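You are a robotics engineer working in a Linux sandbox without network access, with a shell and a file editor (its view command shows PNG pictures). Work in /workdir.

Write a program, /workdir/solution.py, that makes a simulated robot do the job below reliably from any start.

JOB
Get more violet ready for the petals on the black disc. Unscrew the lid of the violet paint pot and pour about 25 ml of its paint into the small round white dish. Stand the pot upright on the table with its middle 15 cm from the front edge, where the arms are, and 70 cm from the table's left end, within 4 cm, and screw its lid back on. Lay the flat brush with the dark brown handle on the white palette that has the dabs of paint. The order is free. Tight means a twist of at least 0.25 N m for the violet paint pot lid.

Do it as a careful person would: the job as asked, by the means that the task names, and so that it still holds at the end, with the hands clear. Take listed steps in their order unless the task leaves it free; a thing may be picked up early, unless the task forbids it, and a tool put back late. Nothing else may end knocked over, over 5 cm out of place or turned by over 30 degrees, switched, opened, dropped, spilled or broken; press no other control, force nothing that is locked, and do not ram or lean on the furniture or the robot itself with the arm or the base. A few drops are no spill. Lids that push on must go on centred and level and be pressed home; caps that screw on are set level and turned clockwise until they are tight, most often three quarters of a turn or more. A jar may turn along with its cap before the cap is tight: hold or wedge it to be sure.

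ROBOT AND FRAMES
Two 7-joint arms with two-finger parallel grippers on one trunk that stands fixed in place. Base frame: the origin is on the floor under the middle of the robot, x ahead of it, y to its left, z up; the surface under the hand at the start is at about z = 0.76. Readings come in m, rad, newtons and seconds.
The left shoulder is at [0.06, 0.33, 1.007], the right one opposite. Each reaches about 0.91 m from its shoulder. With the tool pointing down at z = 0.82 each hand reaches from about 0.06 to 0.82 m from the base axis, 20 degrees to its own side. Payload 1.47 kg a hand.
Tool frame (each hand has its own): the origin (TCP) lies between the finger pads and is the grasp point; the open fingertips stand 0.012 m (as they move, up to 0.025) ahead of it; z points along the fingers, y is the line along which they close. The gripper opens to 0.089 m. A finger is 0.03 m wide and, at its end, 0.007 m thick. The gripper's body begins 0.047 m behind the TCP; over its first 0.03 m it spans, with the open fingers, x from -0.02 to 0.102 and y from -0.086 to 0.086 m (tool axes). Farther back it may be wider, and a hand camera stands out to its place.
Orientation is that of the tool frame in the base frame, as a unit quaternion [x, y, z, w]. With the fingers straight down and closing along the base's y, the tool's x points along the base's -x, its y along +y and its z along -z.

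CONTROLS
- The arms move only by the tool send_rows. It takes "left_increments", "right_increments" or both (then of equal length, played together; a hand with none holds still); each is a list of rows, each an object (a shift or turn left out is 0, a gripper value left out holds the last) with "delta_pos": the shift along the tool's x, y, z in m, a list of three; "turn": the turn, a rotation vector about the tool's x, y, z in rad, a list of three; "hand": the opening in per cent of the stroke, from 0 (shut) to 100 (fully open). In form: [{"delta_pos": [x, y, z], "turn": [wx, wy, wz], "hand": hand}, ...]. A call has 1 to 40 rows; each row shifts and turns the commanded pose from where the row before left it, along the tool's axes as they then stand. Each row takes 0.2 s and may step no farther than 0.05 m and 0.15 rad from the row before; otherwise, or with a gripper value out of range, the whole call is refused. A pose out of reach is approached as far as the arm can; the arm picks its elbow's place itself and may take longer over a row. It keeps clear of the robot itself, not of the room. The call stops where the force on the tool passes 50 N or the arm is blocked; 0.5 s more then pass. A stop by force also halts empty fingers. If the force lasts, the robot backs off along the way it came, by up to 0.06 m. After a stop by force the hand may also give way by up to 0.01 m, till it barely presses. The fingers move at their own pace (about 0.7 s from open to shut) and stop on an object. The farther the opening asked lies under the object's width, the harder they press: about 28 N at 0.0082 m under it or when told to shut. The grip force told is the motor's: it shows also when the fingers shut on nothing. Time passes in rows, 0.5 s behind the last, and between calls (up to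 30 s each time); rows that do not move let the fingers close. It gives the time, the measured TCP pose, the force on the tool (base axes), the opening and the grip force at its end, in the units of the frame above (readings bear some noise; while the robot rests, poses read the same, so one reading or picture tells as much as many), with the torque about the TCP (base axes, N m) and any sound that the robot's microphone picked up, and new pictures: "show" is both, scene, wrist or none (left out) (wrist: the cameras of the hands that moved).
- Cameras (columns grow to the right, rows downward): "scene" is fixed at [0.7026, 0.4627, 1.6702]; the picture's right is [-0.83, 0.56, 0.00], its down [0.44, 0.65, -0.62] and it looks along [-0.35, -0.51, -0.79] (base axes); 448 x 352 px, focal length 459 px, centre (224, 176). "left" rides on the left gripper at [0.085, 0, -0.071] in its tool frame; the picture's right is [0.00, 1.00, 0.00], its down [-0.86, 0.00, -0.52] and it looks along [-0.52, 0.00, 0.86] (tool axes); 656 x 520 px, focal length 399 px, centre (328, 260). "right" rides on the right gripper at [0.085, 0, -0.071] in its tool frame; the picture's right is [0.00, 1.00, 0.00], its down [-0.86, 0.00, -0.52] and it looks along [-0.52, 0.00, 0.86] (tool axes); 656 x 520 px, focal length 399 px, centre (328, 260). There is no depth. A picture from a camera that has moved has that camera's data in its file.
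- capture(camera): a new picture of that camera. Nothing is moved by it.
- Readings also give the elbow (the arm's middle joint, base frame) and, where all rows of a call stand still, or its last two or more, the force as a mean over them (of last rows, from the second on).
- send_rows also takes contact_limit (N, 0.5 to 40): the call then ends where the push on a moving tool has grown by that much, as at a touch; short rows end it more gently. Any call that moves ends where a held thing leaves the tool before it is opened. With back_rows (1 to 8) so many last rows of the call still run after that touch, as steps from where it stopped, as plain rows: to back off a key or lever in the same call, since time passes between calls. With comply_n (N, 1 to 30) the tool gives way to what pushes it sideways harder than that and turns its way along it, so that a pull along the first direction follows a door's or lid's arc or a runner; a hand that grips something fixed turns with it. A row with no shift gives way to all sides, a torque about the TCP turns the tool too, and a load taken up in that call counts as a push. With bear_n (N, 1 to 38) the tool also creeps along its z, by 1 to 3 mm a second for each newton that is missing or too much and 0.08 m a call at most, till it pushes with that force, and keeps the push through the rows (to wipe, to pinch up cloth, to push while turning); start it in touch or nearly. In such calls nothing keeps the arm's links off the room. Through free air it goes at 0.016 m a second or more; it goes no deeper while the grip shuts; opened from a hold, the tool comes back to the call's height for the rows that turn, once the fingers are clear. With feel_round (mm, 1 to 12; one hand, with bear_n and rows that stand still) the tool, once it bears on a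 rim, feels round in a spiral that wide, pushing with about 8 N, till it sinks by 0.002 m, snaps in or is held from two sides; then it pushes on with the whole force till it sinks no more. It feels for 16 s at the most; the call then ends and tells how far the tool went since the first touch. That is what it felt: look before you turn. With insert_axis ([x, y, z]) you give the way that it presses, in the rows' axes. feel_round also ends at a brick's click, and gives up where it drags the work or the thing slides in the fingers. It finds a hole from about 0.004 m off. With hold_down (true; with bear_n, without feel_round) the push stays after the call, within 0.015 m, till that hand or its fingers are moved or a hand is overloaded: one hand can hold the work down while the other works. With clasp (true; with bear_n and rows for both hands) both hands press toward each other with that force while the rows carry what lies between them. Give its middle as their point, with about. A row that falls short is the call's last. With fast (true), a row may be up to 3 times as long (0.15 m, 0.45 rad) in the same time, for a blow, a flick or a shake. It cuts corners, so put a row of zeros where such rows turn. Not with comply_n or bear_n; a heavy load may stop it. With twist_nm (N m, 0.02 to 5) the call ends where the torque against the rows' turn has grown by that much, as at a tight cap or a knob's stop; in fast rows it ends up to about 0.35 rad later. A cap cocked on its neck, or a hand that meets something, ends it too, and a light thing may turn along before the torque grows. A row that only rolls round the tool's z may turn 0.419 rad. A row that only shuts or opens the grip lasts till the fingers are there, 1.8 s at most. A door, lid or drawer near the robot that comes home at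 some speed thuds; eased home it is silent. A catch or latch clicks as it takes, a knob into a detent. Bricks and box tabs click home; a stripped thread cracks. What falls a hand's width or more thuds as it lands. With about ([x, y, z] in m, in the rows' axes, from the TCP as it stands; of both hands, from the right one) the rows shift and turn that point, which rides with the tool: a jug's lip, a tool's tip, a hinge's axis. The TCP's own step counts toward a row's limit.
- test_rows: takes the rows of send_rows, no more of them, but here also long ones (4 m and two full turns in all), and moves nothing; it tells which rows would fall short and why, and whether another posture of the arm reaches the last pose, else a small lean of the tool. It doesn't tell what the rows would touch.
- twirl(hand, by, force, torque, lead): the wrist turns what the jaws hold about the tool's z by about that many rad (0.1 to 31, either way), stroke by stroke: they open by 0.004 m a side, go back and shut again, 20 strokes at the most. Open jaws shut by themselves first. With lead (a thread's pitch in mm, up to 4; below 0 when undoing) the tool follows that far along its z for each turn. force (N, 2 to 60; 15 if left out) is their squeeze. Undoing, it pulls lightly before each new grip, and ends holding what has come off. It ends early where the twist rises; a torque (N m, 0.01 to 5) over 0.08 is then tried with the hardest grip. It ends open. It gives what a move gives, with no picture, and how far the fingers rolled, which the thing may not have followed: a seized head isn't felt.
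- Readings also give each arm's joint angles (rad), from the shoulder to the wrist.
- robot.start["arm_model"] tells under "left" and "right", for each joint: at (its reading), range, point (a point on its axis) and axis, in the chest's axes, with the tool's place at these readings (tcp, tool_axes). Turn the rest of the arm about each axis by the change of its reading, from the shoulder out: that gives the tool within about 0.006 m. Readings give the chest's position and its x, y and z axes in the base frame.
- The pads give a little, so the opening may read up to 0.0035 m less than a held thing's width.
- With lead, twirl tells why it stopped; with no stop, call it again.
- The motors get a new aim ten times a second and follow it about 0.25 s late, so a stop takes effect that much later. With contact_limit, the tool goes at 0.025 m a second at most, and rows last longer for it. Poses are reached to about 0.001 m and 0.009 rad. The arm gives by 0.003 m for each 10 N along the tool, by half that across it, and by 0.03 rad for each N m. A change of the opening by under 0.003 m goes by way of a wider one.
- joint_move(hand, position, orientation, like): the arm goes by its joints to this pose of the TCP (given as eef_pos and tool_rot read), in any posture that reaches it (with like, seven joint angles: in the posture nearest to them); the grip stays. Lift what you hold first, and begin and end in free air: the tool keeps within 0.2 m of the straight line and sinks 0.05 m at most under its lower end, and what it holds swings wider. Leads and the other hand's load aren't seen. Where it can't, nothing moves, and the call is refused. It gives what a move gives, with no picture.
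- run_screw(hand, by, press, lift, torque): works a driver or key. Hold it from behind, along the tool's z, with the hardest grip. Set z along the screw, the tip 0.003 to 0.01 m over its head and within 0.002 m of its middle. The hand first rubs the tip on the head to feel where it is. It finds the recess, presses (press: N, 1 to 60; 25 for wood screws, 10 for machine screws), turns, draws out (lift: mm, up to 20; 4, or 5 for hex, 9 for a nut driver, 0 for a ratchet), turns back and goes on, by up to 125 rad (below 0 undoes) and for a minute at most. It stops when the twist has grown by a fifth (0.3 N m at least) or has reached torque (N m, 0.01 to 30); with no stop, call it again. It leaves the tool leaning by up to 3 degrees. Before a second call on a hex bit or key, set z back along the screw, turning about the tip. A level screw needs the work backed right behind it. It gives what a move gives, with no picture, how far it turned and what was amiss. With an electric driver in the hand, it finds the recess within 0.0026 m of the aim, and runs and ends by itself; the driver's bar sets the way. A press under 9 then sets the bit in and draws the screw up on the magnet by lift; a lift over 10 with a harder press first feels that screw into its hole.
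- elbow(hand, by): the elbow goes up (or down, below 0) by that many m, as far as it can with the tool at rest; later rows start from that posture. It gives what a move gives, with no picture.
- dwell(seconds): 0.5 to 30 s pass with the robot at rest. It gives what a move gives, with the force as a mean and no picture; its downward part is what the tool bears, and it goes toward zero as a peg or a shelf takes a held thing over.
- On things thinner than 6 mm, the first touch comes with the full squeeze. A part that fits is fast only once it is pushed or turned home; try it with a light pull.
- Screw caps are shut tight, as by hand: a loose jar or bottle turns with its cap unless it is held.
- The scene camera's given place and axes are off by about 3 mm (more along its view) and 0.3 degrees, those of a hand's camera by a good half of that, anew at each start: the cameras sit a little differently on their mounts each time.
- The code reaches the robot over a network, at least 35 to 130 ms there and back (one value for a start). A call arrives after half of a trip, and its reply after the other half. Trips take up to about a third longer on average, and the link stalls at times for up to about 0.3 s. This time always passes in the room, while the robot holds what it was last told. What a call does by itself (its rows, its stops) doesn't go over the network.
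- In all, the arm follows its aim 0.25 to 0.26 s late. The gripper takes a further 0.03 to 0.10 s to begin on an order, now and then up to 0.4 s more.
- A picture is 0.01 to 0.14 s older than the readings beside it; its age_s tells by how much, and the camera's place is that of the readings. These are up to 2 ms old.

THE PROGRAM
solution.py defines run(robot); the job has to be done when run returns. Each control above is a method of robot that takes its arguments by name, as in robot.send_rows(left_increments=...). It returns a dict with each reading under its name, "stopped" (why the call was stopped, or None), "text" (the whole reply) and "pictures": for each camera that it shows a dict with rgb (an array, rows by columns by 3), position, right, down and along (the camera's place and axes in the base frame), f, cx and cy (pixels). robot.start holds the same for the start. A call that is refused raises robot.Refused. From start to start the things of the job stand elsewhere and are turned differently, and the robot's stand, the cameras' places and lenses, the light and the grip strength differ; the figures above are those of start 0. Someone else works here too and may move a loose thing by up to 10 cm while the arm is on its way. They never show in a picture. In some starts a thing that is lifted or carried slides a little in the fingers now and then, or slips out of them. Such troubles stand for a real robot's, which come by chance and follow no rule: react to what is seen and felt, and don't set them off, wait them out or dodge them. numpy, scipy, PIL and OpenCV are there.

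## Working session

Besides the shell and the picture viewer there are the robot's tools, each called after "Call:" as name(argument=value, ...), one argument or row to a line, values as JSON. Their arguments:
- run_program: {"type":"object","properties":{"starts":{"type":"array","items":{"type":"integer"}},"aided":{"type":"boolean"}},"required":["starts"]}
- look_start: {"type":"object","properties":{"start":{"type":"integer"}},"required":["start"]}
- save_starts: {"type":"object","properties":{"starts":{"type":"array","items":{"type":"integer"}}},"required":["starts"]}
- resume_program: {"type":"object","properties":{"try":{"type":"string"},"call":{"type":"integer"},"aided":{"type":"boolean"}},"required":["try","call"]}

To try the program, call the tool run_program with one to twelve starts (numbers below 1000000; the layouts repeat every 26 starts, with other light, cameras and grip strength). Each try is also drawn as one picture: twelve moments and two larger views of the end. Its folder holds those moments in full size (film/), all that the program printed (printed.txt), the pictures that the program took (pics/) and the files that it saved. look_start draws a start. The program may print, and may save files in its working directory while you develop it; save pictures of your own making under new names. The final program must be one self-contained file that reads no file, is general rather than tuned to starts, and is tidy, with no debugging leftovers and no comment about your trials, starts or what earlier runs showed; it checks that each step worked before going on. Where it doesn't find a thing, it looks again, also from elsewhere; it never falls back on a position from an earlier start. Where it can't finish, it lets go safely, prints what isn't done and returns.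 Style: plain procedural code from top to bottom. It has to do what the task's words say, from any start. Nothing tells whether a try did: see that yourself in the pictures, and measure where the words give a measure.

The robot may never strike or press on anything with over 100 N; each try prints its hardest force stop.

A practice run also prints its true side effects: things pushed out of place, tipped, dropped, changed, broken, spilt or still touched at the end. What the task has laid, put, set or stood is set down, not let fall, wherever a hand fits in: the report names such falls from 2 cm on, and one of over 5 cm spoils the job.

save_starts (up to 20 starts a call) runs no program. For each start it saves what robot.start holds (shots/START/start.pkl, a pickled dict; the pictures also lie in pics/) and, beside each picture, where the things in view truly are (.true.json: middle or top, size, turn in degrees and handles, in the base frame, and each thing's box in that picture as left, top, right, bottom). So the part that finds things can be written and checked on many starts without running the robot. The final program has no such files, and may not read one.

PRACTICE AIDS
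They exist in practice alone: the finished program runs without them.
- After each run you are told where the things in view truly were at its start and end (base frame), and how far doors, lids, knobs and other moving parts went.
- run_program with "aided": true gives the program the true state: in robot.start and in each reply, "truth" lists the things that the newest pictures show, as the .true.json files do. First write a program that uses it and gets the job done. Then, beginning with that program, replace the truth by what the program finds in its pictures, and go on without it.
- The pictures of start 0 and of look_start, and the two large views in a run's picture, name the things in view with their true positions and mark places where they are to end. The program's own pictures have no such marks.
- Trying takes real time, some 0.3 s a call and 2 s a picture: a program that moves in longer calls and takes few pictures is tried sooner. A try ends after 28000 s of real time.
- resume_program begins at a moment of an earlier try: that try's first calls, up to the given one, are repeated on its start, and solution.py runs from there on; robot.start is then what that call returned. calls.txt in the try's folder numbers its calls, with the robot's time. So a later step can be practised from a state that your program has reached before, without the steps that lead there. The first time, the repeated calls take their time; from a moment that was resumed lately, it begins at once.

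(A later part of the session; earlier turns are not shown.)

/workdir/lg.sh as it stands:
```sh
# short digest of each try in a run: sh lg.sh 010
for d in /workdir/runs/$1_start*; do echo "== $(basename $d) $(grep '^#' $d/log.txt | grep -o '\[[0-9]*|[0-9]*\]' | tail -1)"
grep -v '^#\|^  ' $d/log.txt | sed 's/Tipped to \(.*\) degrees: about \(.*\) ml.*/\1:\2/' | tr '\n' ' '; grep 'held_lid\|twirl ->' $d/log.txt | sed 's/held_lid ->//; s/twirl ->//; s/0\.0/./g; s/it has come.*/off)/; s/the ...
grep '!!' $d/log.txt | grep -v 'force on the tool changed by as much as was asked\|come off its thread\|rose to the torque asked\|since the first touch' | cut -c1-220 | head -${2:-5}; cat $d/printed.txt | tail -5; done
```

Call:
run_program(
  starts=[60,61,62,63,64,65,66,67],
)

```text
start 60: the program ran to its end; ended at 320 s after 124 calls; force stops 0; side effects: none; picture: runs/013_start60/film.png
truly, at the start (base frame, m): violet paint pot middle [0.42, 0.15, 0.795], turned -90.0 degrees; mixing dish middle [0.39, -0.123, 0.774], turned 76.0 degrees; craft table top [0.588, -0.05, 0.76], turned -90.0 degrees; brown flat brush middle [0.69, -0.092, 0.765], turned 121.0 degrees; paint palette middle [0.594, -0.247, 0.765], turned -89.0 degrees; violet paint pot lid middle [0.42, 0.15, 0.827], turned -90.0 degrees; turntable plate middle [0.6, 0.28, 0.801], turned to -0.0 degrees (shut 0.0, open 360.0); painting turntable middle [0.6, 0.28, 0.776], turned -90.0 degrees; half-painted disc middle [0.646, -0.069, 0.761], turned 12.0 degrees; yellow wide brush middle [0.56, 0.409, 0.765], turned 3.0 degrees; brown flat brush bristles middle [0.645, -0.018, 0.766], turned to 0.2 degrees (shut 0.0, open 65.0); bouquet disc middle [0.69, 0.085, 0.761], turned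 -90.0 degrees; paint rag middle [0.537, -0.466, 0.761], its own corners [[0.456, -0.399, 0.761], [0.475, -0.546, 0.763], [0.617, -0.532, 0.767], [0.604, -0.386, 0.762]], 100% lying open; rinse jar middle [0.67, -0.415, 0.805], turned -90.0 degrees; yellow wide brush bristles middle [0.653, 0.414, 0.766], turned to 0.3 degrees (shut 0.0, open 65.0)
truly, at the end (base frame, m): violet paint pot middle [0.335, 0.048, 0.795], turned -1.0 degrees; mixing dish middle [0.39, -0.123, 0.774], turned 76.0 degrees; craft table top [0.588, -0.05, 0.76], turned -90.0 degrees; brown flat brush middle [0.585, -0.265, 0.766], turned 0.0 degrees; paint palette middle [0.594, -0.247, 0.765], turned -89.0 degrees; brown flat brush bristles middle [0.671, -0.265, 0.767], turned to 0.2 degrees (shut 0.0, open 65.0); rinse jar middle [0.67, -0.415, 0.805], turned -90.0 degrees; paint rag middle [0.537, -0.466, 0.761], its own corners [[0.456, -0.399, 0.761], [0.475, -0.546, 0.763], [0.617, -0.532, 0.767], [0.604, -0.386, 0.762]], 100% lying open; half-painted disc middle [0.646, -0.069, 0.761], turned 12.0 degrees; yellow wide brush middle [0.56, 0.409, 0.765], turned 3.0 degrees; old silver disc middle [0.54, 0.53, 0.761], turned -78.0 degrees; turntable plate middle [0.6, 0.28, 0.801], turned to -0.0 degrees (shut 0.0, open 360.0); blue round brush middle [0.805, -0.169, 0.764], turned -87.0 degrees; blue paint pot lid middle [0.891, -0.19, 0.827], turned -100.0 degrees; black paint pot lid middle [0.915, -0.265, 0.827], turned -93.0 degrees; painting turntable middle [0.6, 0.28, 0.776], turned -90.0 degrees
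truly, parts that move: turntable plate turns from 0 (shut) to 360 (open) degrees: -0 at the start, -0 to -0 on the way, -0 at the end; brown flat brush bristles turns from 0 (shut) to 65 (open) degrees: 0.2 at the start, 0.2 to 0.2 on the way, 0.2 at the end; yellow wide brush bristles turns from 0 (shut) to 65 (open) degrees: 0.3 at the start, 0.3 to 0.3 on the way, 0.3 at the end; lamp head turns from -20 (shut) to 50 (open) degrees: 14 at the start, 14 to 14 on the way, 14 at the end; blue round brush bristles turns from 0 (shut) to 65 (open) degrees: 0.3 at the start, 0.3 to 0.3 on the way, 0.3 at the end

start 61: the program ran to its end; ended at 344 s after 113 calls; force stops 0; side effects: none; picture: runs/013_start61/film.png
truly, at the start (base frame, m): violet paint pot middle [0.42, 0.25, 0.795], turned -90.0 degrees; mixing dish middle [0.253, -0.045, 0.774], turned 123.0 degrees; craft table top [0.588, 0.05, 0.76], turned -90.0 degrees; brown flat brush middle [0.69, 0.008, 0.765], turned 121.0 degrees; paint palette middle [0.594, -0.147, 0.765], turned -89.0 degrees; violet paint pot lid middle [0.42, 0.25, 0.827], turned -90.0 degrees; half-painted disc middle [0.646, 0.031, 0.761], turned 12.0 degrees; turntable plate middle [0.6, 0.38, 0.801], turned to -0.0 degrees (shut 0.0, open 360.0); brown flat brush bristles middle [0.645, 0.082, 0.766], turned to 0.2 degrees (shut 0.0, open 65.0); painting turntable middle [0.6, 0.38, 0.776], turned -90.0 degrees; rinse jar middle [0.67, -0.315, 0.805], turned -90.0 degrees; paint rag middle [0.537, -0.366, 0.761], its own corners [[0.456, -0.299, 0.761], [0.475, -0.446, 0.763], [0.617, -0.431, 0.767], [0.604, -0.286, 0.762]], 100% lying open; yellow wide brush middle [0.56, 0.509, 0.765],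 turned 3.0 degrees; blue round brush middle [0.805, -0.068, 0.764], turned -87.0 degrees
truly, at the end (base frame, m): violet paint pot middle [0.339, 0.152, 0.795], turned -54.0 degrees; mixing dish middle [0.253, -0.045, 0.774], turned 123.0 degrees; craft table top [0.588, 0.05, 0.76], turned -90.0 degrees; brown flat brush middle [0.605, -0.169, 0.766], turned 0.0 degrees; paint palette middle [0.594, -0.147, 0.765], turned -89.0 degrees; rinse jar middle [0.67, -0.315, 0.805], turned -90.0 degrees; brown flat brush bristles middle [0.691, -0.17, 0.767], turned to 0.2 degrees (shut 0.0, open 65.0); paint rag middle [0.537, -0.366, 0.761], its own corners [[0.456, -0.299, 0.761], [0.475, -0.446, 0.763], [0.617, -0.431, 0.767], [0.604, -0.286, 0.762]], 100% lying open; violet paint pot lid middle [0.339, 0.152, 0.827], turned -125.0 degrees; turntable plate middle [0.6, 0.38, 0.801], turned to -0.0 degrees (shut 0.0, open 360.0); half-painted disc middle [0.646, 0.031, 0.761], turned 12.0 degrees; blue round brush bristles middle [0.809, -0.154, 0.764], turned to 0.3 degrees (shut 0.0, open 65.0); blue round brush middle [0.805, -0.068, 0.764], turned -87.0 degrees; blue paint pot lid middle [0.891, -0.09, 0.827], turned -100.0 degrees; brush pot middle [0.83, -0.37, 0.807], turned -90.0 degrees; black paint pot lid middle [0.915, -0.165, 0.827], turned -93.0 degrees
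truly, parts that move: turntable plate turns from 0 (shut) to 360 (open) degrees: -0 at the start, -0 to -0 on the way, -0 at the end; brown flat brush bristles turns from 0 (shut) to 65 (open) degrees: 0.2 at the start, 0.2 to 0.2 on the way, 0.2 at the end; lamp head turns from -20 (shut) to 50 (open) degrees: 14 at the start, 14 to 14 on the way, 14 at the end; blue round brush bristles turns from 0 (shut) to 65 (open) degrees: 0.3 at the start, 0.3 to 0.3 on the way, 0.3 at the end

start 62: the program ran to its end; ended at 319 s after 113 calls; force stops 0; side effects: none; picture: runs/013_start62/film.png
truly, at the start (base frame, m): violet paint pot middle [0.47, 0.15, 0.795], turned -90.0 degrees; mixing dish middle [0.418, -0.219, 0.774], turned -70.0 degrees; craft table top [0.638, -0.05, 0.76], turned -90.0 degrees; brown flat brush middle [0.74, -0.092, 0.765], turned 121.0 degrees; paint palette middle [0.644, -0.247, 0.765], turned -89.0 degrees; violet paint pot lid middle [0.47, 0.15, 0.827], turned -90.0 degrees; paint rag middle [0.587, -0.466, 0.761], its own corners [[0.506, -0.399, 0.761], [0.525, -0.546, 0.763], [0.667, -0.532, 0.767], [0.654, -0.386, 0.762]], 100% lying open; half-painted disc middle [0.696, -0.069, 0.761], turned 12.0 degrees; turntable plate middle [0.65, 0.28, 0.801], turned to -0.0 degrees (shut 0.0, open 360.0); brown flat brush bristles middle [0.695, -0.018, 0.766], turned to 0.2 degrees (shut 0.0, open 65.0); rinse jar middle [0.72, -0.415, 0.805], turned -90.0 degrees
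truly, at the end (base frame, m): violet paint pot middle [0.391, 0.046, 0.795], turned 2.0 degrees; mixing dish middle [0.418, -0.219, 0.774], turned -70.0 degrees; craft table top [0.638, -0.05, 0.76], turned -90.0 degrees; brown flat brush middle [0.636, -0.263, 0.766], turned 3.0 degrees; paint palette middle [0.644, -0.247, 0.765], turned -89.0 degrees; brown flat brush bristles middle [0.722, -0.259, 0.767], turned to 0.2 degrees (shut 0.0, open 65.0); rinse jar middle [0.72, -0.415, 0.805], turned -90.0 degrees; paint rag middle [0.587, -0.466, 0.761], its own corners [[0.506, -0.399, 0.761], [0.525, -0.546, 0.763], [0.667, -0.532, 0.767], [0.654, -0.386, 0.762]], 100% lying open; half-painted disc middle [0.696, -0.069, 0.761], turned 12.0 degrees; blue round brush middle [0.855, -0.169, 0.764], turned -87.0 degrees; brush pot middle [0.88, -0.47, 0.807], turned -90.0 degrees
truly, parts that move: turntable plate turns from 0 (shut) to 360 (open) degrees: -0 at the start, -0 to -0 on the way, -0 at the end; brown flat brush bristles turns from 0 (shut) to 65 (open) degrees: 0.2 at the start, 0.2 to 0.2 on the way, 0.2 at the end; lamp head turns from -20 (shut) to 50 (open) degrees: 14 at the start, 14 to 14 on the way, 14 at the end; blue round brush bristles turns from 0 (shut) to 65 (open) degrees: 0.3 at the start, 0.3 to 0.3 on the way, 0.3 at the end; yellow wide brush bristles turns from 0 (shut) to 65 (open) degrees: 0.3 at the start, 0.3 to 0.3 on the way, 0.3 at the end

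start 63: the program ran to its end; ended at 319 s after 112 calls; force stops 0; side effects: none; picture: runs/013_start63/film.png
truly, at the start (base frame, m): violet paint pot middle [0.42, 0.2, 0.795], turned -90.0 degrees; mixing dish middle [0.348, -0.247, 0.774], turned 99.0 degrees; craft table top [0.588, 0.0, 0.76], turned -90.0 degrees; brown flat brush middle [0.69, -0.042, 0.765], turned 121.0 degrees; paint palette middle [0.594, -0.197, 0.765], turned -89.0 degrees; violet paint pot lid middle [0.42, 0.2, 0.827], turned -90.0 degrees; turntable plate middle [0.6, 0.33, 0.801], turned to -0.0 degrees (shut 0.0, open 360.0); painting turntable middle [0.6, 0.33, 0.776], turned -90.0 degrees; yellow wide brush middle [0.56, 0.459, 0.765], turned 3.0 degrees; bouquet disc middle [0.69, 0.135, 0.761], turned -90.0 degrees; half-painted disc middle [0.646, -0.019, 0.761], turned 12.0 degrees; brown flat brush bristles middle [0.645, 0.032, 0.766], turned to 0.2 degrees (shut 0.0, open 65.0); yellow wide brush bristles middle [0.653, 0.464, 0.766], turned to 0.3 degrees (shut 0.0, open 65.0)
truly, at the end (base frame, m): violet paint pot middle [0.341, 0.098, 0.795], turned -10.0 degrees; mixing dish middle [0.348, -0.247, 0.774], turned 99.0 degrees; craft table top [0.588, 0.0, 0.76], turned -90.0 degrees; brown flat brush middle [0.593, -0.208, 0.766], turned 0.0 degrees; paint palette middle [0.594, -0.197, 0.765], turned -89.0 degrees; rinse jar middle [0.67, -0.365, 0.805], turned -90.0 degrees; brown flat brush bristles middle [0.679, -0.209, 0.767], turned to 0.2 degrees (shut 0.0, open 65.0); paint rag middle [0.537, -0.416, 0.761], its own corners [[0.456, -0.349, 0.761], [0.475, -0.496, 0.763], [0.617, -0.482, 0.767], [0.604, -0.336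, 0.762]], 100% lying open; half-painted disc middle [0.646, -0.019, 0.761], turned 12.0 degrees; yellow wide brush middle [0.56, 0.459, 0.765], turned 3.0 degrees; turntable plate middle [0.6, 0.33, 0.801], turned to -0.0 degrees (shut 0.0, open 360.0); blue round brush bristles middle [0.809, -0.204, 0.764], turned to 0.3 degrees (shut 0.0, open 65.0); violet paint pot lid middle [0.341, 0.098, 0.827], turned 172.0 degrees; blue round brush middle [0.805, -0.119, 0.764], turned -87.0 degrees; old silver disc middle [0.54, 0.58, 0.761], turned -78.0 degrees; blue paint pot lid middle [0.891, -0.14, 0.827], turned -100.0 degrees
truly, parts that move: turntable plate turns from 0 (shut) to 360 (open) degrees: -0 at the start, -0 to -0 on the way, -0 at the end; brown flat brush bristles turns from 0 (shut) to 65 (open) degrees: 0.2 at the start, 0.2 to 0.2 on the way, 0.2 at the end; yellow wide brush bristles turns from 0 (shut) to 65 (open) degrees: 0.3 at the start, 0.3 to 0.3 on the way, 0.3 at the end; lamp head turns from -20 (shut) to 50 (open) degrees: 14 at the start, 14 to 14 on the way, 14 at the end; blue round brush bristles turns from 0 (shut) to 65 (open) degrees: 0.3 at the start, 0.3 to 0.3 on the way, 0.3 at the end

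start 64: the program ran to its end; ended at 304 s after 112 calls; force stops 0; side effects: none; picture: runs/013_start64/film.png
truly, at the start (base frame, m): violet paint pot middle [0.42, 0.15, 0.795], turned -90.0 degrees; mixing dish middle [0.565, 0.106, 0.774], turned -36.0 degrees; craft table top [0.588, -0.05, 0.76], turned -90.0 degrees; brown flat brush middle [0.69, -0.092, 0.765], turned 121.0 degrees; paint palette middle [0.594, -0.247, 0.765], turned -89.0 degrees; violet paint pot lid middle [0.42, 0.15, 0.827], turned -90.0 degrees; turntable plate middle [0.6, 0.28, 0.801], turned to -0.0 degrees (shut 0.0, open 360.0); half-painted disc middle [0.646, -0.069, 0.761], turned 12.0 degrees; brown flat brush bristles middle [0.645, -0.018, 0.766], turned to 0.2 degrees (shut 0.0, open 65.0); painting turntable middle [0.6, 0.28, 0.776], turned -90.0 degrees; yellow wide brush middle [0.56, 0.409, 0.765], turned 3.0 degrees; bouquet disc middle [0.69, 0.085, 0.761], turned -90.0 degrees; yellow wide brush bristles middle [0.653, 0.414, 0.766], turned to 0.3 degrees (shut 0.0, open 65.0)
truly, at the end (base frame, m): violet paint pot middle [0.342, 0.05, 0.795], turned -5.0 degrees; mixing dish middle [0.565, 0.106, 0.774], turned -36.0 degrees; craft table top [0.588, -0.05, 0.76], turned -90.0 degrees; brown flat brush middle [0.604, -0.261, 0.766], turned 2.0 degrees; paint palette middle [0.594, -0.247, 0.765], turned -89.0 degrees; rinse jar middle [0.67, -0.415, 0.805], turned -90.0 degrees; brown flat brush bristles middle [0.69, -0.258, 0.767], turned to 0.2 degrees (shut 0.0, open 65.0); paint rag middle [0.537, -0.466, 0.761], its own corners [[0.456, -0.399, 0.761], [0.475, -0.546, 0.763], [0.617, -0.531, 0.767], [0.604, -0.386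, 0.762]], 100% lying open; yellow wide brush middle [0.56, 0.409, 0.765], turned 3.0 degrees; half-painted disc middle [0.646, -0.069, 0.761], turned 12.0 degrees; old silver disc middle [0.54, 0.53, 0.761], turned -78.0 degrees; turntable plate middle [0.6, 0.28, 0.801], turned to -0.0 degrees (shut 0.0, open 360.0); blue round brush middle [0.805, -0.168, 0.764], turned -87.0 degrees; blue paint pot lid middle [0.891, -0.19, 0.827], turned -100.0 degrees; painting turntable middle [0.6, 0.28, 0.776], turned -90.0 degrees
truly, parts that move: turntable plate turns from 0 (shut) to 360 (open) degrees: -0 at the start, -0 to -0 on the way, -0 at the end; brown flat brush bristles turns from 0 (shut) to 65 (open) degrees: 0.2 at the start, 0.2 to 0.2 on the way, 0.2 at the end; yellow wide brush bristles turns from 0 (shut) to 65 (open) degrees: 0.3 at the start, 0.3 to 0.3 on the way, 0.3 at the end; lamp head turns from -20 (shut) to 50 (open) degrees: 14 at the start, 14 to 14 on the way, 14 at the end; blue round brush bristles turns from 0 (shut) to 65 (open) degrees: 0.3 at the start, 0.3 to 0.3 on the way, 0.3 at the end; red liner brush bristles turns from 0 (shut) to 65 (open) degrees: 0.8 at the start, 0.8 to 0.8 on the way, 0.8 at the end

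start 65: the program ran to its end; ended at 310 s after 112 calls; force stops 0; side effects: none; picture: runs/013_start65/film.png
truly, at the start (base frame, m): violet paint pot middle [0.42, 0.2, 0.795], turned -90.0 degrees; mixing dish middle [0.276, -0.164, 0.774], turned -120.0 degrees; craft table top [0.588, 0.0, 0.76], turned -90.0 degrees; brown flat brush middle [0.69, -0.042, 0.765], turned 121.0 degrees; paint palette middle [0.594, -0.197, 0.765], turned -89.0 degrees; violet paint pot lid middle [0.42, 0.2, 0.827], turned -90.0 degrees; turntable plate middle [0.6, 0.33, 0.801], turned to -0.0 degrees (shut 0.0, open 360.0); yellow wide brush middle [0.56, 0.459, 0.765], turned 3.0 degrees; yellow wide brush bristles middle [0.653, 0.464, 0.766], turned to 0.3 degrees (shut 0.0, open 65.0); half-painted disc middle [0.646, -0.019, 0.761], turned 12.0 degrees; bouquet disc middle [0.69, 0.135, 0.761], turned -90.0 degrees; brown flat brush bristles middle [0.645, 0.032, 0.766], turned to 0.2 degrees (shut 0.0, open 65.0); stirring stick middle [0.77, 0.335, 0.761], turned -82.0 degrees; old silver disc middle [0.54, 0.58, 0.761], turned -78.0 degrees; rinse jar middle [0.67, -0.365, 0.805], turned -90.0 degrees; paint rag middle [0.537, -0.416, 0.761], its own corners [[0.456, -0.349, 0.761], [0.475, -0.496, 0.763], [0.617, -0.481, 0.767], [0.604, -0.336, 0.762]], 100% lying open
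truly, at the end (base frame, m): violet paint pot middle [0.339, 0.103, 0.795], turned -11.0 degrees; mixing dish middle [0.276, -0.164, 0.774], turned -120.0 degrees; craft table top [0.588, 0.0, 0.76], turned -90.0 degrees; brown flat brush middle [0.588, -0.208, 0.766], turned 0.0 degrees; paint palette middle [0.594, -0.197, 0.765], turned -89.0 degrees; rinse jar middle [0.67, -0.365, 0.805], turned -90.0 degrees; brown flat brush bristles middle [0.674, -0.208, 0.767], turned to 0.2 degrees (shut 0.0, open 65.0); paint rag middle [0.537, -0.416, 0.761], its own corners [[0.456, -0.349, 0.761], [0.475, -0.496, 0.763], [0.617, -0.481, 0.767], [0.604, -0.336, 0.762]], 100% lying open; half-painted disc middle [0.646, -0.019, 0.761], turned 12.0 degrees; turntable plate middle [0.6, 0.33, 0.801], turned to -0.0 degrees (shut 0.0, open 360.0); violet paint pot lid middle [0.339, 0.103, 0.827], turned 170.0 degrees; brush pot middle [0.83, -0.42, 0.807], turned -90.0 degrees; black paint pot lid middle [0.915, -0.215, 0.827], turned -93.0 degrees
truly, parts that move: turntable plate turns from 0 (shut) to 360 (open) degrees: -0 at the start, -0 to -0 on the way, -0 at the end; yellow wide brush bristles turns from 0 (shut) to 65 (open) degrees: 0.3 at the start, 0.3 to 0.3 on the way, 0.3 at the end; brown flat brush bristles turns from 0 (shut) to 65 (open) degrees: 0.2 at the start, 0.2 to 0.2 on the way, 0.2 at the end; blue round brush bristles turns from 0 (shut) to 65 (open) degrees: 0.3 at the start, 0.3 to 0.3 on the way, 0.3 at the end

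start 66: the program ran to its end; ended at 302 s after 112 calls; force stops 0; side effects: none; picture: runs/013_start66/film.png
truly, at the start (base frame, m): violet paint pot middle [0.47, 0.15, 0.795], turned -90.0 degrees; mixing dish middle [0.439, -0.145, 0.774], turned 133.0 degrees; craft table top [0.638, -0.05, 0.76], turned -90.0 degrees; brown flat brush middle [0.74, -0.092, 0.765], turned 121.0 degrees; paint palette middle [0.644, -0.247, 0.765], turned -89.0 degrees; violet paint pot lid middle [0.47, 0.15, 0.827], turned -90.0 degrees; half-painted disc middle [0.696, -0.069, 0.761], turned 12.0 degrees; brown flat brush bristles middle [0.695, -0.018, 0.766], turned to 0.2 degrees (shut 0.0, open 65.0); turntable plate middle [0.65, 0.28, 0.801], turned to -0.0 degrees (shut 0.0, open 360.0); paint rag middle [0.587, -0.466, 0.761], its own corners [[0.506, -0.399, 0.761], [0.525, -0.546, 0.763], [0.667, -0.532, 0.767], [0.654, -0.386, 0.762]], 100% lying open
truly, at the end (base frame, m): violet paint pot middle [0.389, 0.05, 0.795], turned -2.0 degrees; mixing dish middle [0.439, -0.145, 0.774], turned 133.0 degrees; craft table top [0.638, -0.05, 0.76], turned -90.0 degrees; brown flat brush middle [0.642, -0.272, 0.766], turned 0.0 degrees; paint palette middle [0.645, -0.247, 0.765], turned -89.0 degrees; rinse jar middle [0.72, -0.415, 0.805], turned -90.0 degrees; brown flat brush bristles middle [0.728, -0.272, 0.767], turned to 0.2 degrees (shut 0.0, open 65.0); paint rag middle [0.587, -0.466, 0.761], its own corners [[0.506, -0.399, 0.761], [0.525, -0.546, 0.763], [0.667, -0.532, 0.767], [0.654, -0.386, 0.762]], 100% lying open; half-painted disc middle [0.696, -0.069, 0.761], turned 12.0 degrees; blue round brush middle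 [0.855, -0.169, 0.764], turned -87.0 degrees; yellow wide brush middle [0.61, 0.409, 0.765], turned 3.0 degrees; blue paint pot lid middle [0.941, -0.19, 0.827], turned -100.0 degrees; old silver disc middle [0.59, 0.53, 0.761], turned -78.0 degrees; black paint pot lid middle [0.965, -0.265, 0.827], turned -93.0 degrees; brush pot middle [0.88, -0.47, 0.807], turned -90.0 degrees
truly, parts that move: brown flat brush bristles turns from 0 (shut) to 65 (open) degrees: 0.2 at the start, 0.2 to 0.2 on the way, 0.2 at the end; turntable plate turns from 0 (shut) to 360 (open) degrees: -0 at the start, -0 to -0 on the way, -0 at the end; lamp head turns from -20 (shut) to 50 (open) degrees: 14 at the start, 14 to 14 on the way, 14 at the end; blue round brush bristles turns from 0 (shut) to 65 (open) degrees: 0.3 at the start, 0.3 to 0.3 on the way, 0.3 at the end; yellow wide brush bristles turns from 0 (shut) to 65 (open) degrees: 0.3 at the start, 0.3 to 0.3 on the way, 0.3 at the end

start 67: the program ran to its end; ended at 326 s after 112 calls; force stops 0; side effects: none; picture: runs/013_start67/film.png
truly, at the start (base frame, m): violet paint pot middle [0.42, 0.15, 0.795], turned -90.0 degrees; mixing dish middle [0.299, -0.076, 0.774], turned 105.0 degrees; craft table top [0.588, -0.05, 0.76], turned -90.0 degrees; brown flat brush middle [0.69, -0.092, 0.765], turned 121.0 degrees; paint palette middle [0.594, -0.247, 0.765], turned -89.0 degrees; violet paint pot lid middle [0.42, 0.15, 0.827], turned -90.0 degrees; turntable plate middle [0.6, 0.28, 0.801], turned to -0.0 degrees (shut 0.0, open 360.0); painting turntable middle [0.6, 0.28, 0.776], turned -90.0 degrees; yellow wide brush middle [0.56, 0.409, 0.765], turned 3.0 degrees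; half-painted disc middle [0.646, -0.069, 0.761], turned 12.0 degrees; brown flat brush bristles middle [0.645, -0.018, 0.766], turned to 0.2 degrees (shut 0.0, open 65.0); paint rag middle [0.537, -0.466, 0.761], its own corners [[0.456, -0.399, 0.761], [0.475, -0.546, 0.763], [0.617, -0.532, 0.767], [0.604, -0.386, 0.762]], 100% lying open; rinse jar middle [0.67, -0.415, 0.805], turned -90.0 degrees
truly, at the end (base frame, m): violet paint pot middle [0.338, 0.049, 0.795], turned -48.0 degrees; mixing dish middle [0.299, -0.076, 0.774], turned 105.0 degrees; craft table top [0.588, -0.05, 0.76], turned -90.0 degrees; brown flat brush middle [0.59, -0.271, 0.766], turned 0.0 degrees; paint palette middle [0.594, -0.247, 0.765], turned -89.0 degrees; rinse jar middle [0.67, -0.415, 0.805], turned -90.0 degrees; brown flat brush bristles middle [0.676, -0.271, 0.767], turned to 0.2 degrees (shut 0.0, open 65.0); paint rag middle [0.537, -0.466, 0.761], its own corners [[0.456, -0.399, 0.761], [0.475, -0.546, 0.763], [0.617, -0.532, 0.767], [0.604, -0.386, 0.762]], 100% lying open; half-painted disc middle [0.646, -0.069, 0.761], turned 12.0 degrees; blue round brush middle [0.805, -0.169, 0.764], turned -87.0 degrees; brush pot middle [0.83, -0.47, 0.807], turned -90.0 degrees
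truly, parts that move: turntable plate turns from 0 (shut) to 360 (open) degrees: -0 at the start, -0 to -0 on the way, -0 at the end; brown flat brush bristles turns from 0 (shut) to 65 (open) degrees: 0.2 at the start, 0.2 to 0.2 on the way, 0.2 at the end; blue round brush bristles turns from 0 (shut) to 65 (open) degrees: 0.3 at the start, 0.3 to 0.3 on the way, 0.3 at the end; yellow wide brush bristles turns from 0 (shut) to 65 (open) degrees: 0.3 at the start, 0.3 to 0.3 on the way, 0.3 at the end
```

```bash
cd /workdir; cp p_*.py old/; sh lg.sh 013 3 | cut -c1-260; grep -h 'since the first touch' runs/013_start*/log.txt | sed 's/.*F\([0-9]*\) !! the left tool went since the first touch:/F\1/' | cut -c1-70; diff <(grep -o '\] [a-z_<]* ' runs/013_start60/log.txt | cut -c3-) <(grep -o '\] [a-z_<]* ' runs/013_start63/log.txt| cut -c3-) | head -30
```

```text
== 013_start60 [320|1081]
60.0:13.4 65.8:19.7 68.4:23.8  [-.027 -.014 .062] [-.024 -.018 .054] (5.4110 off) [ .023 -.005 .058] [-.015 -.017 .121] (4.4510 tight)
== 013_start61 [344|1146]
60.0:12.8 66.2:20.3 68.4:24.2  [ .001 -.017 .059] [ .007 -.019 .052] (6.6500 off) [-.034 .001 .097] [-.012 -.017 .109] (4.5380 tight)
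== 013_start62 [319|1166]
60.0:13.1 66.0:20.5 68.1:25.8  [-.027 .002 .072] [-.018 .004 .064] (5.4280 off) [ .013 -.01 .09 ] [-.029 -.001 .124] (4.5380 tight)
== 013_start63 [319|1163]
60.0:12.9 66.1:20.6 68.2:24.9  [-.021 .002 .056] [-.018 .007 .055] (5.6030 off) [-.007 -.01 .067] [-.01 .007 .113] (4.5900 tight)
== 013_start64 [304|1039]
60.0:12.7 66.2:20.9 68.1:24.0  [-.049 .008 .094] [-.044 .004 .084] (5.4280 off) [-.044 .015 .085] [-.035 .007 .155] (4.4510 tight)
== 013_start65 [310|1170]
60.0:14.0 65.5:19.4 68.2:23.9  [ .02 -.009 .01 ] [ .023 -.006 0. ] (5.6030 off) [-.02 -.015 .039] [ .026 -.007 .07 ] (4.5730 tight)
== 013_start66 [301|1102]
60.0:14.7 65.2:20.0 67.5:23.1  [-.011 -0. .039] [ .003 -.001 .029] (5.4280 off) [.047 .015 .032] [.015 .002 .098] (4.4510 tight)
== 013_start67 [326|1137]
60.0:12.8 66.2:20.2 68.5:23.8  [-.033 .033 .07 ] [-.026 .031 .064] (6.3010 off) [-.024 .011 .072] [-.033 .032 .12 ] (4.4680 tight)
F2 [-0.0005, -0.0022, -0.0052] stopped in row 3 (left hand): it sank a
F2 [0.0008, -0.0055, -0.0049] stopped in row 3 (left hand): it sank an
F11 [-0.003, -0.0009, 0.0011]
F4 [-0.0014, 0.0037, -0.0051] stopped in row 3 (left hand): it sank an
F3 [-0.0026, -0.0006, -0.0047] stopped in row 3 (left hand): it sank a
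F3 [0.0, -0.0013, -0.0047] stopped in row 3 (left hand): it sank and b
F2 [-0.0018, -0.0012, -0.0048] stopped in row 3 (left hand): it sank a
F3 [0.0016, 0.0004, -0.005] stopped in row 3 (left hand): it sank and 
87,95d86
< travel<sight 
< take<stand_pot 
< touch<take 
< grip<take 
< travel<put_down 
< touch<put_down 
< grip<put_down 
< shift<put_down 
< travel<sight 
```

```bash
cd /workdir && ls && wc -l p_*.py && cat p_head.py && cat p_move.py
```

```text
cp.py
data.py
ed.py
exp.py
kin.py
lev.py
lg.sh
lib0.py
lib1.py
mk.sh
mont.py
old
p_dev.py
p_exp.py
p_head.py
p_job.py
p_move.py
p_see.py
pics
runs
shots
solution.py
start0
summ.py
t2.py
t3.py
t_ly.py
t_pal.py
t_see.py
t_up.py
v
   32 p_dev.py
   38 p_exp.py
   60 p_head.py
  539 p_job.py
  155 p_move.py
  402 p_see.py
 1226 total
"""Pour violet paint into the dish, stand and close the pot, and lay the brown brush on the palette."""
import re

import cv2
import numpy as np
from scipy.ndimage import gaussian_filter1d, map_coordinates
from scipy.optimize import least_squares
from scipy.spatial.transform import Rotation

TABLE_Z = 0.76
POT_HEIGHT = 0.0735            # foot to the top of the shut lid
POT_RADIUS = 0.025
LID_HEIGHT = 0.0135
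LID_RADIUS = 0.0215
TOP_Z = {'pot': TABLE_Z + POT_HEIGHT, 'lid': TABLE_Z + LID_HEIGHT}
DISH_RIM_Z = 0.788
DISH_RADIUS = 0.0425
PALETTE_SIZE = (0.26, 0.182)
PALETTE_RIM_Z = 0.771
BRUSH_Z = 0.765
PAINT_ML = 25.0
FULL_DEPTH = 0.0147            # from the dish's rim down to the level of that much paint
FULL_RADIUS = 0.0351           # the dish's inner radius at that level
WALL_FLARE = 0.36
PUDDLE_Z = 0.768
PUDDLE_THICKNESS = 0.0055
DRY_TILT, FIRST_TILT = 35.0, 60.0      # degrees: well short of pouring, and a first small helping
ML_PER_DEGREE = 1.9
RUN_ON_ML = 0.5                # what tipping again brings even at the same angle
FROM_FRONT, FROM_LEFT = 0.15, 0.70
TWIST = 0.45                   # N m, well over what counts as tight

SHOULDER = {'left': np.array([0.06, 0.33]), 'right': np.array([0.06, -0.33])}
SIDE = {'left': 1, 'right': -1}
UP = np.array([0.0, 0.0, 1.0])
TIP = 0.0245                   # fingertips ahead of the TCP
OVER_LID = 0.0045              # TCP over the lid's top when gripping the pot by it
OVER_FOOT = 0.026              # TCP over the pot's foot when gripping its body
LIP = np.array([-0.044, 0.0, 0.019])   # the pouring lip in the frame of the hand that holds the body
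HANDOVER_Z = 0.965
HANDOVER_AREA = (0.38, 0.05), (0.52, 0.28)
TURNING_AREA = 0.43, 0.25      # no farther out than this has the left hand room to tip things over
FACING = 180                   # azimuth of the left hand over the pot and the lid
LOW_PITCH = 68                 # pitch of the left hand on a thing that it is to tip over by a quarter turn
# Poses: TCP x, y, z, then the tool's azimuth and pitch in degrees.
FIRST_VIEWS = [{'left': (0.33, 0.62, 1.15, 80, 100), 'right': (0.34, -0.15, 1.15, 0, 108)},
               {'left': (0.34, 0.20, 1.15, 0, 108), 'right': (0.58, -0.16, 1.10, 0, 100)}]
END_VIEWS = [(0.42, 0.72, 1.10, 85, 108), (0.30, 0.58, 1.22, 75, 92)]
PARK = {'left': (0.34, 0.42, 1.10, 150, 90), 'right': (0.40, -0.30, 1.08, 180, 90)}
WAITING = (0.46, -0.14, 0.93, 90, 0)
ASIDE = (0.50, -0.32, 1.00, 90, 0)
# Spots of the table that each hand looks at when it searches.
SEARCH = {'left': [(0.38, 0.20), (0.38, -0.05), (0.60, 0.12), (0.36, 0.42), (0.60, 0.38), (0.36, -0.20)],
          'right': [(0.60, -0.15), (0.38, -0.12), (0.62, 0.08), (0.52, -0.40), (0.38, 0.10)]}

latest = {}                    # the newest readings


class NotDone(Exception):
    """A step that could not be finished."""


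# ---------------------------------------------------------------- moving


def note(reply):
    latest.update(reply)
    return reply


def turn(vector):
    return Rotation.from_rotvec(vector).as_matrix()


def tool(azimuth, pitch=90.0):
    """Tool axes with the fingers pitched down toward this azimuth (degrees) and closing level."""
    azimuth, pitch = np.radians([azimuth, pitch])
    z = np.array([np.cos(azimuth) * np.cos(pitch), np.sin(azimuth) * np.cos(pitch), -np.sin(pitch)])
    y = np.array([-np.sin(azimuth), np.cos(azimuth), 0.0])
    return np.column_stack([np.cross(y, z), y, z])


def stance(view):
    return np.array(view[:3], float), tool(*view[3:])


def pose(hand):
    return np.array(latest[hand + '_eef_pos'], float), Rotation.from_quat(latest[hand + '_tool_rot']).as_matrix()


def width(hand):
    return latest[hand + '_gripper_width']


def bearing(hand, place):
    return np.degrees(np.arctan2(*(place[:2] - SHOULDER[hand])[::-1]))


def azimuth_of(axes):
    return np.degrees(np.arctan2(-axes[0, 1], axes[1, 1]))


def wrapped(degrees):
    return (degrees + 180) % 360 - 180


def wrist_angle(hand, place, azimuth):
    """About where the last joint stands, in degrees, with the tool pointing down; its range ends near +-175."""
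    return wrapped(SIDE[hand] * (azimuth - bearing(hand, place)) - 180)


def between(first, second, share):
    spin = Rotation.from_matrix(first[1].T @ second[1]).as_rotvec()
    return first[0] + share * (second[0] - first[0]), first[1] @ turn(share * spin)


def follow(robot, paths, speed=0.24, spin=0.72, opening=None, rest=2, **options):
    """Take each named hand through its list of poses, easing in and out. Gives why it was stopped, or None."""
    paths = {hand: [pose(hand)] + list(path) for hand, path in paths.items()}
    times = {}
    for hand, path in paths.items():
        legs = [max(np.linalg.norm(b[0] - a[0]) / speed, Rotation.from_matrix(a[1].T @ b[1]).magnitude() / spin, 1e-6)
                for a, b in zip(path, path[1:])]
        times[hand] = np.r_[0, np.cumsum(legs)]
    count = int(np.ceil(1.5 * max(t[-1] for t in times.values()) / 0.2))
    shares = np.linspace(0, 1, count + 1)
    rows = {}
    for hand, path in paths.items():
        at = np.interp(shares ** 2 * (3 - 2 * shares) * times[hand][-1], times[hand], np.arange(len(path)))
        leg = np.minimum(at.astype(int), len(path) - 2)
        poses = [between(path[k], path[k + 1], share - k) for k, share in zip(leg, at)]
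        rows[hand] = [{'delta_pos': (a[1].T @ (b[0] - a[0])).tolist(),
                       'turn': Rotation.from_matrix(a[1].T @ b[1]).as_rotvec().tolist()}
                      for a, b in zip(poses, poses[1:])] + [{} for _ in range(rest)]
        if opening is not None:
            rows[hand][0]['hand'] = opening
    for first in range(0, count + rest, 40):
        reply = note(robot.send_rows(**{hand + '_increments': rows[hand][first:first + 40] for hand in rows}, **options))
        if reply['stopped']:
            return reply['stopped']
    return None


def move(robot, hand, place, axes=None, **options):
    return follow(robot, {hand: [(np.array(place, float), pose(hand)[1] if axes is None else axes)]}, **options)


def shift(robot, hand, by, **options):
    return move(robot, hand, pose(hand)[0] + by, **options)


def way_to(hand, place, axes):
    """Poses to a downward goal, turning round whichever way keeps the wrist inside its range."""
    start = pose(hand)
    yaw = wrapped(azimuth_of(axes) - azimuth_of(start[1]))
    wrist = np.degrees(latest[hand + '_joint angles'][6])
    wrist += SIDE[hand] * (yaw - wrapped(bearing(hand, place) - bearing(hand, start[0])))
    if abs(wrist) > 180:
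        yaw -= SIDE[hand] * np.sign(wrist) * 360
    unturned = place, turn(-np.radians(yaw) * UP) @ axes
    path = [(share, *between(start, unturned, share)) for share in np.linspace(0, 1, 9)[1:]]
    return [(at, turn(share * np.radians(yaw) * UP) @ leaning) for share, at, leaning in path]


def travel(robot, hand, place, axes, clear=0.92, **options):
    """Go to a downward pose, over the things on the table where it lies far off."""
    place, here = np.array(place, float), pose(hand)[0]
    far = np.linalg.norm(place[:2] - here[:2]) > 0.03
    if far and here[2] < clear - 0.01:
        shift(robot, hand, (clear - here[2]) * UP, rest=0)
    path = way_to(hand, place + max(clear - place[2], 0) * far * UP, axes)
    stopped = follow(robot, {hand: path + [(place, axes)]}, **options)
    return stopped or (None if np.linalg.norm(pose(hand)[0] - place) < 0.015 else 'out of reach')


def touch(robot, hand, place, limit):
    """Creep to place; True if something was met on the way."""
    return move(robot, hand, place, speed=0.025, rest=0, contact_limit=limit) is not None


def grip(robot, hand, opening):
    note(robot.send_rows(**{hand + '_increments': [{'hand': opening}]}))
    return width(hand)


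def look(robot, hand):
    pic = dict(robot.capture(camera=hand)['pictures'][hand])
    pic.update(position=np.array(pic['position'], float), opening=width(hand))
    return pic


def overlook(robot, hand, spot, azimuth=None):
    """A picture from well above this spot of the table, or as near to it as the arm reaches."""
    out = np.asarray(spot) - SHOULDER[hand]
    spot = SHOULDER[hand] + out * min(1.0, 0.64 / np.linalg.norm(out))
    azimuth = bearing(hand, spot) + 150 * SIDE[hand] if azimuth is None else azimuth
    travel(robot, hand, np.r_[spot + 0.05 * heading(np.radians(azimuth)), 1.09], tool(azimuth, 106), rest=1)
    return look(robot, hand)


def search(robot, hand, finder, name):
    """Look for a thing from above one spot after another, twice over."""
    for spot in SEARCH[hand] * 2:
        found = finder(overlook(robot, hand, spot))
        if found:
            return found
    raise NotDone(f'the {name} is not to be seen')


def park(robot, hand):
    travel(robot, hand, *stance(PARK[hand]), rest=1)


def dwell(robot, seconds):
    note(robot.dwell(seconds=seconds))
```

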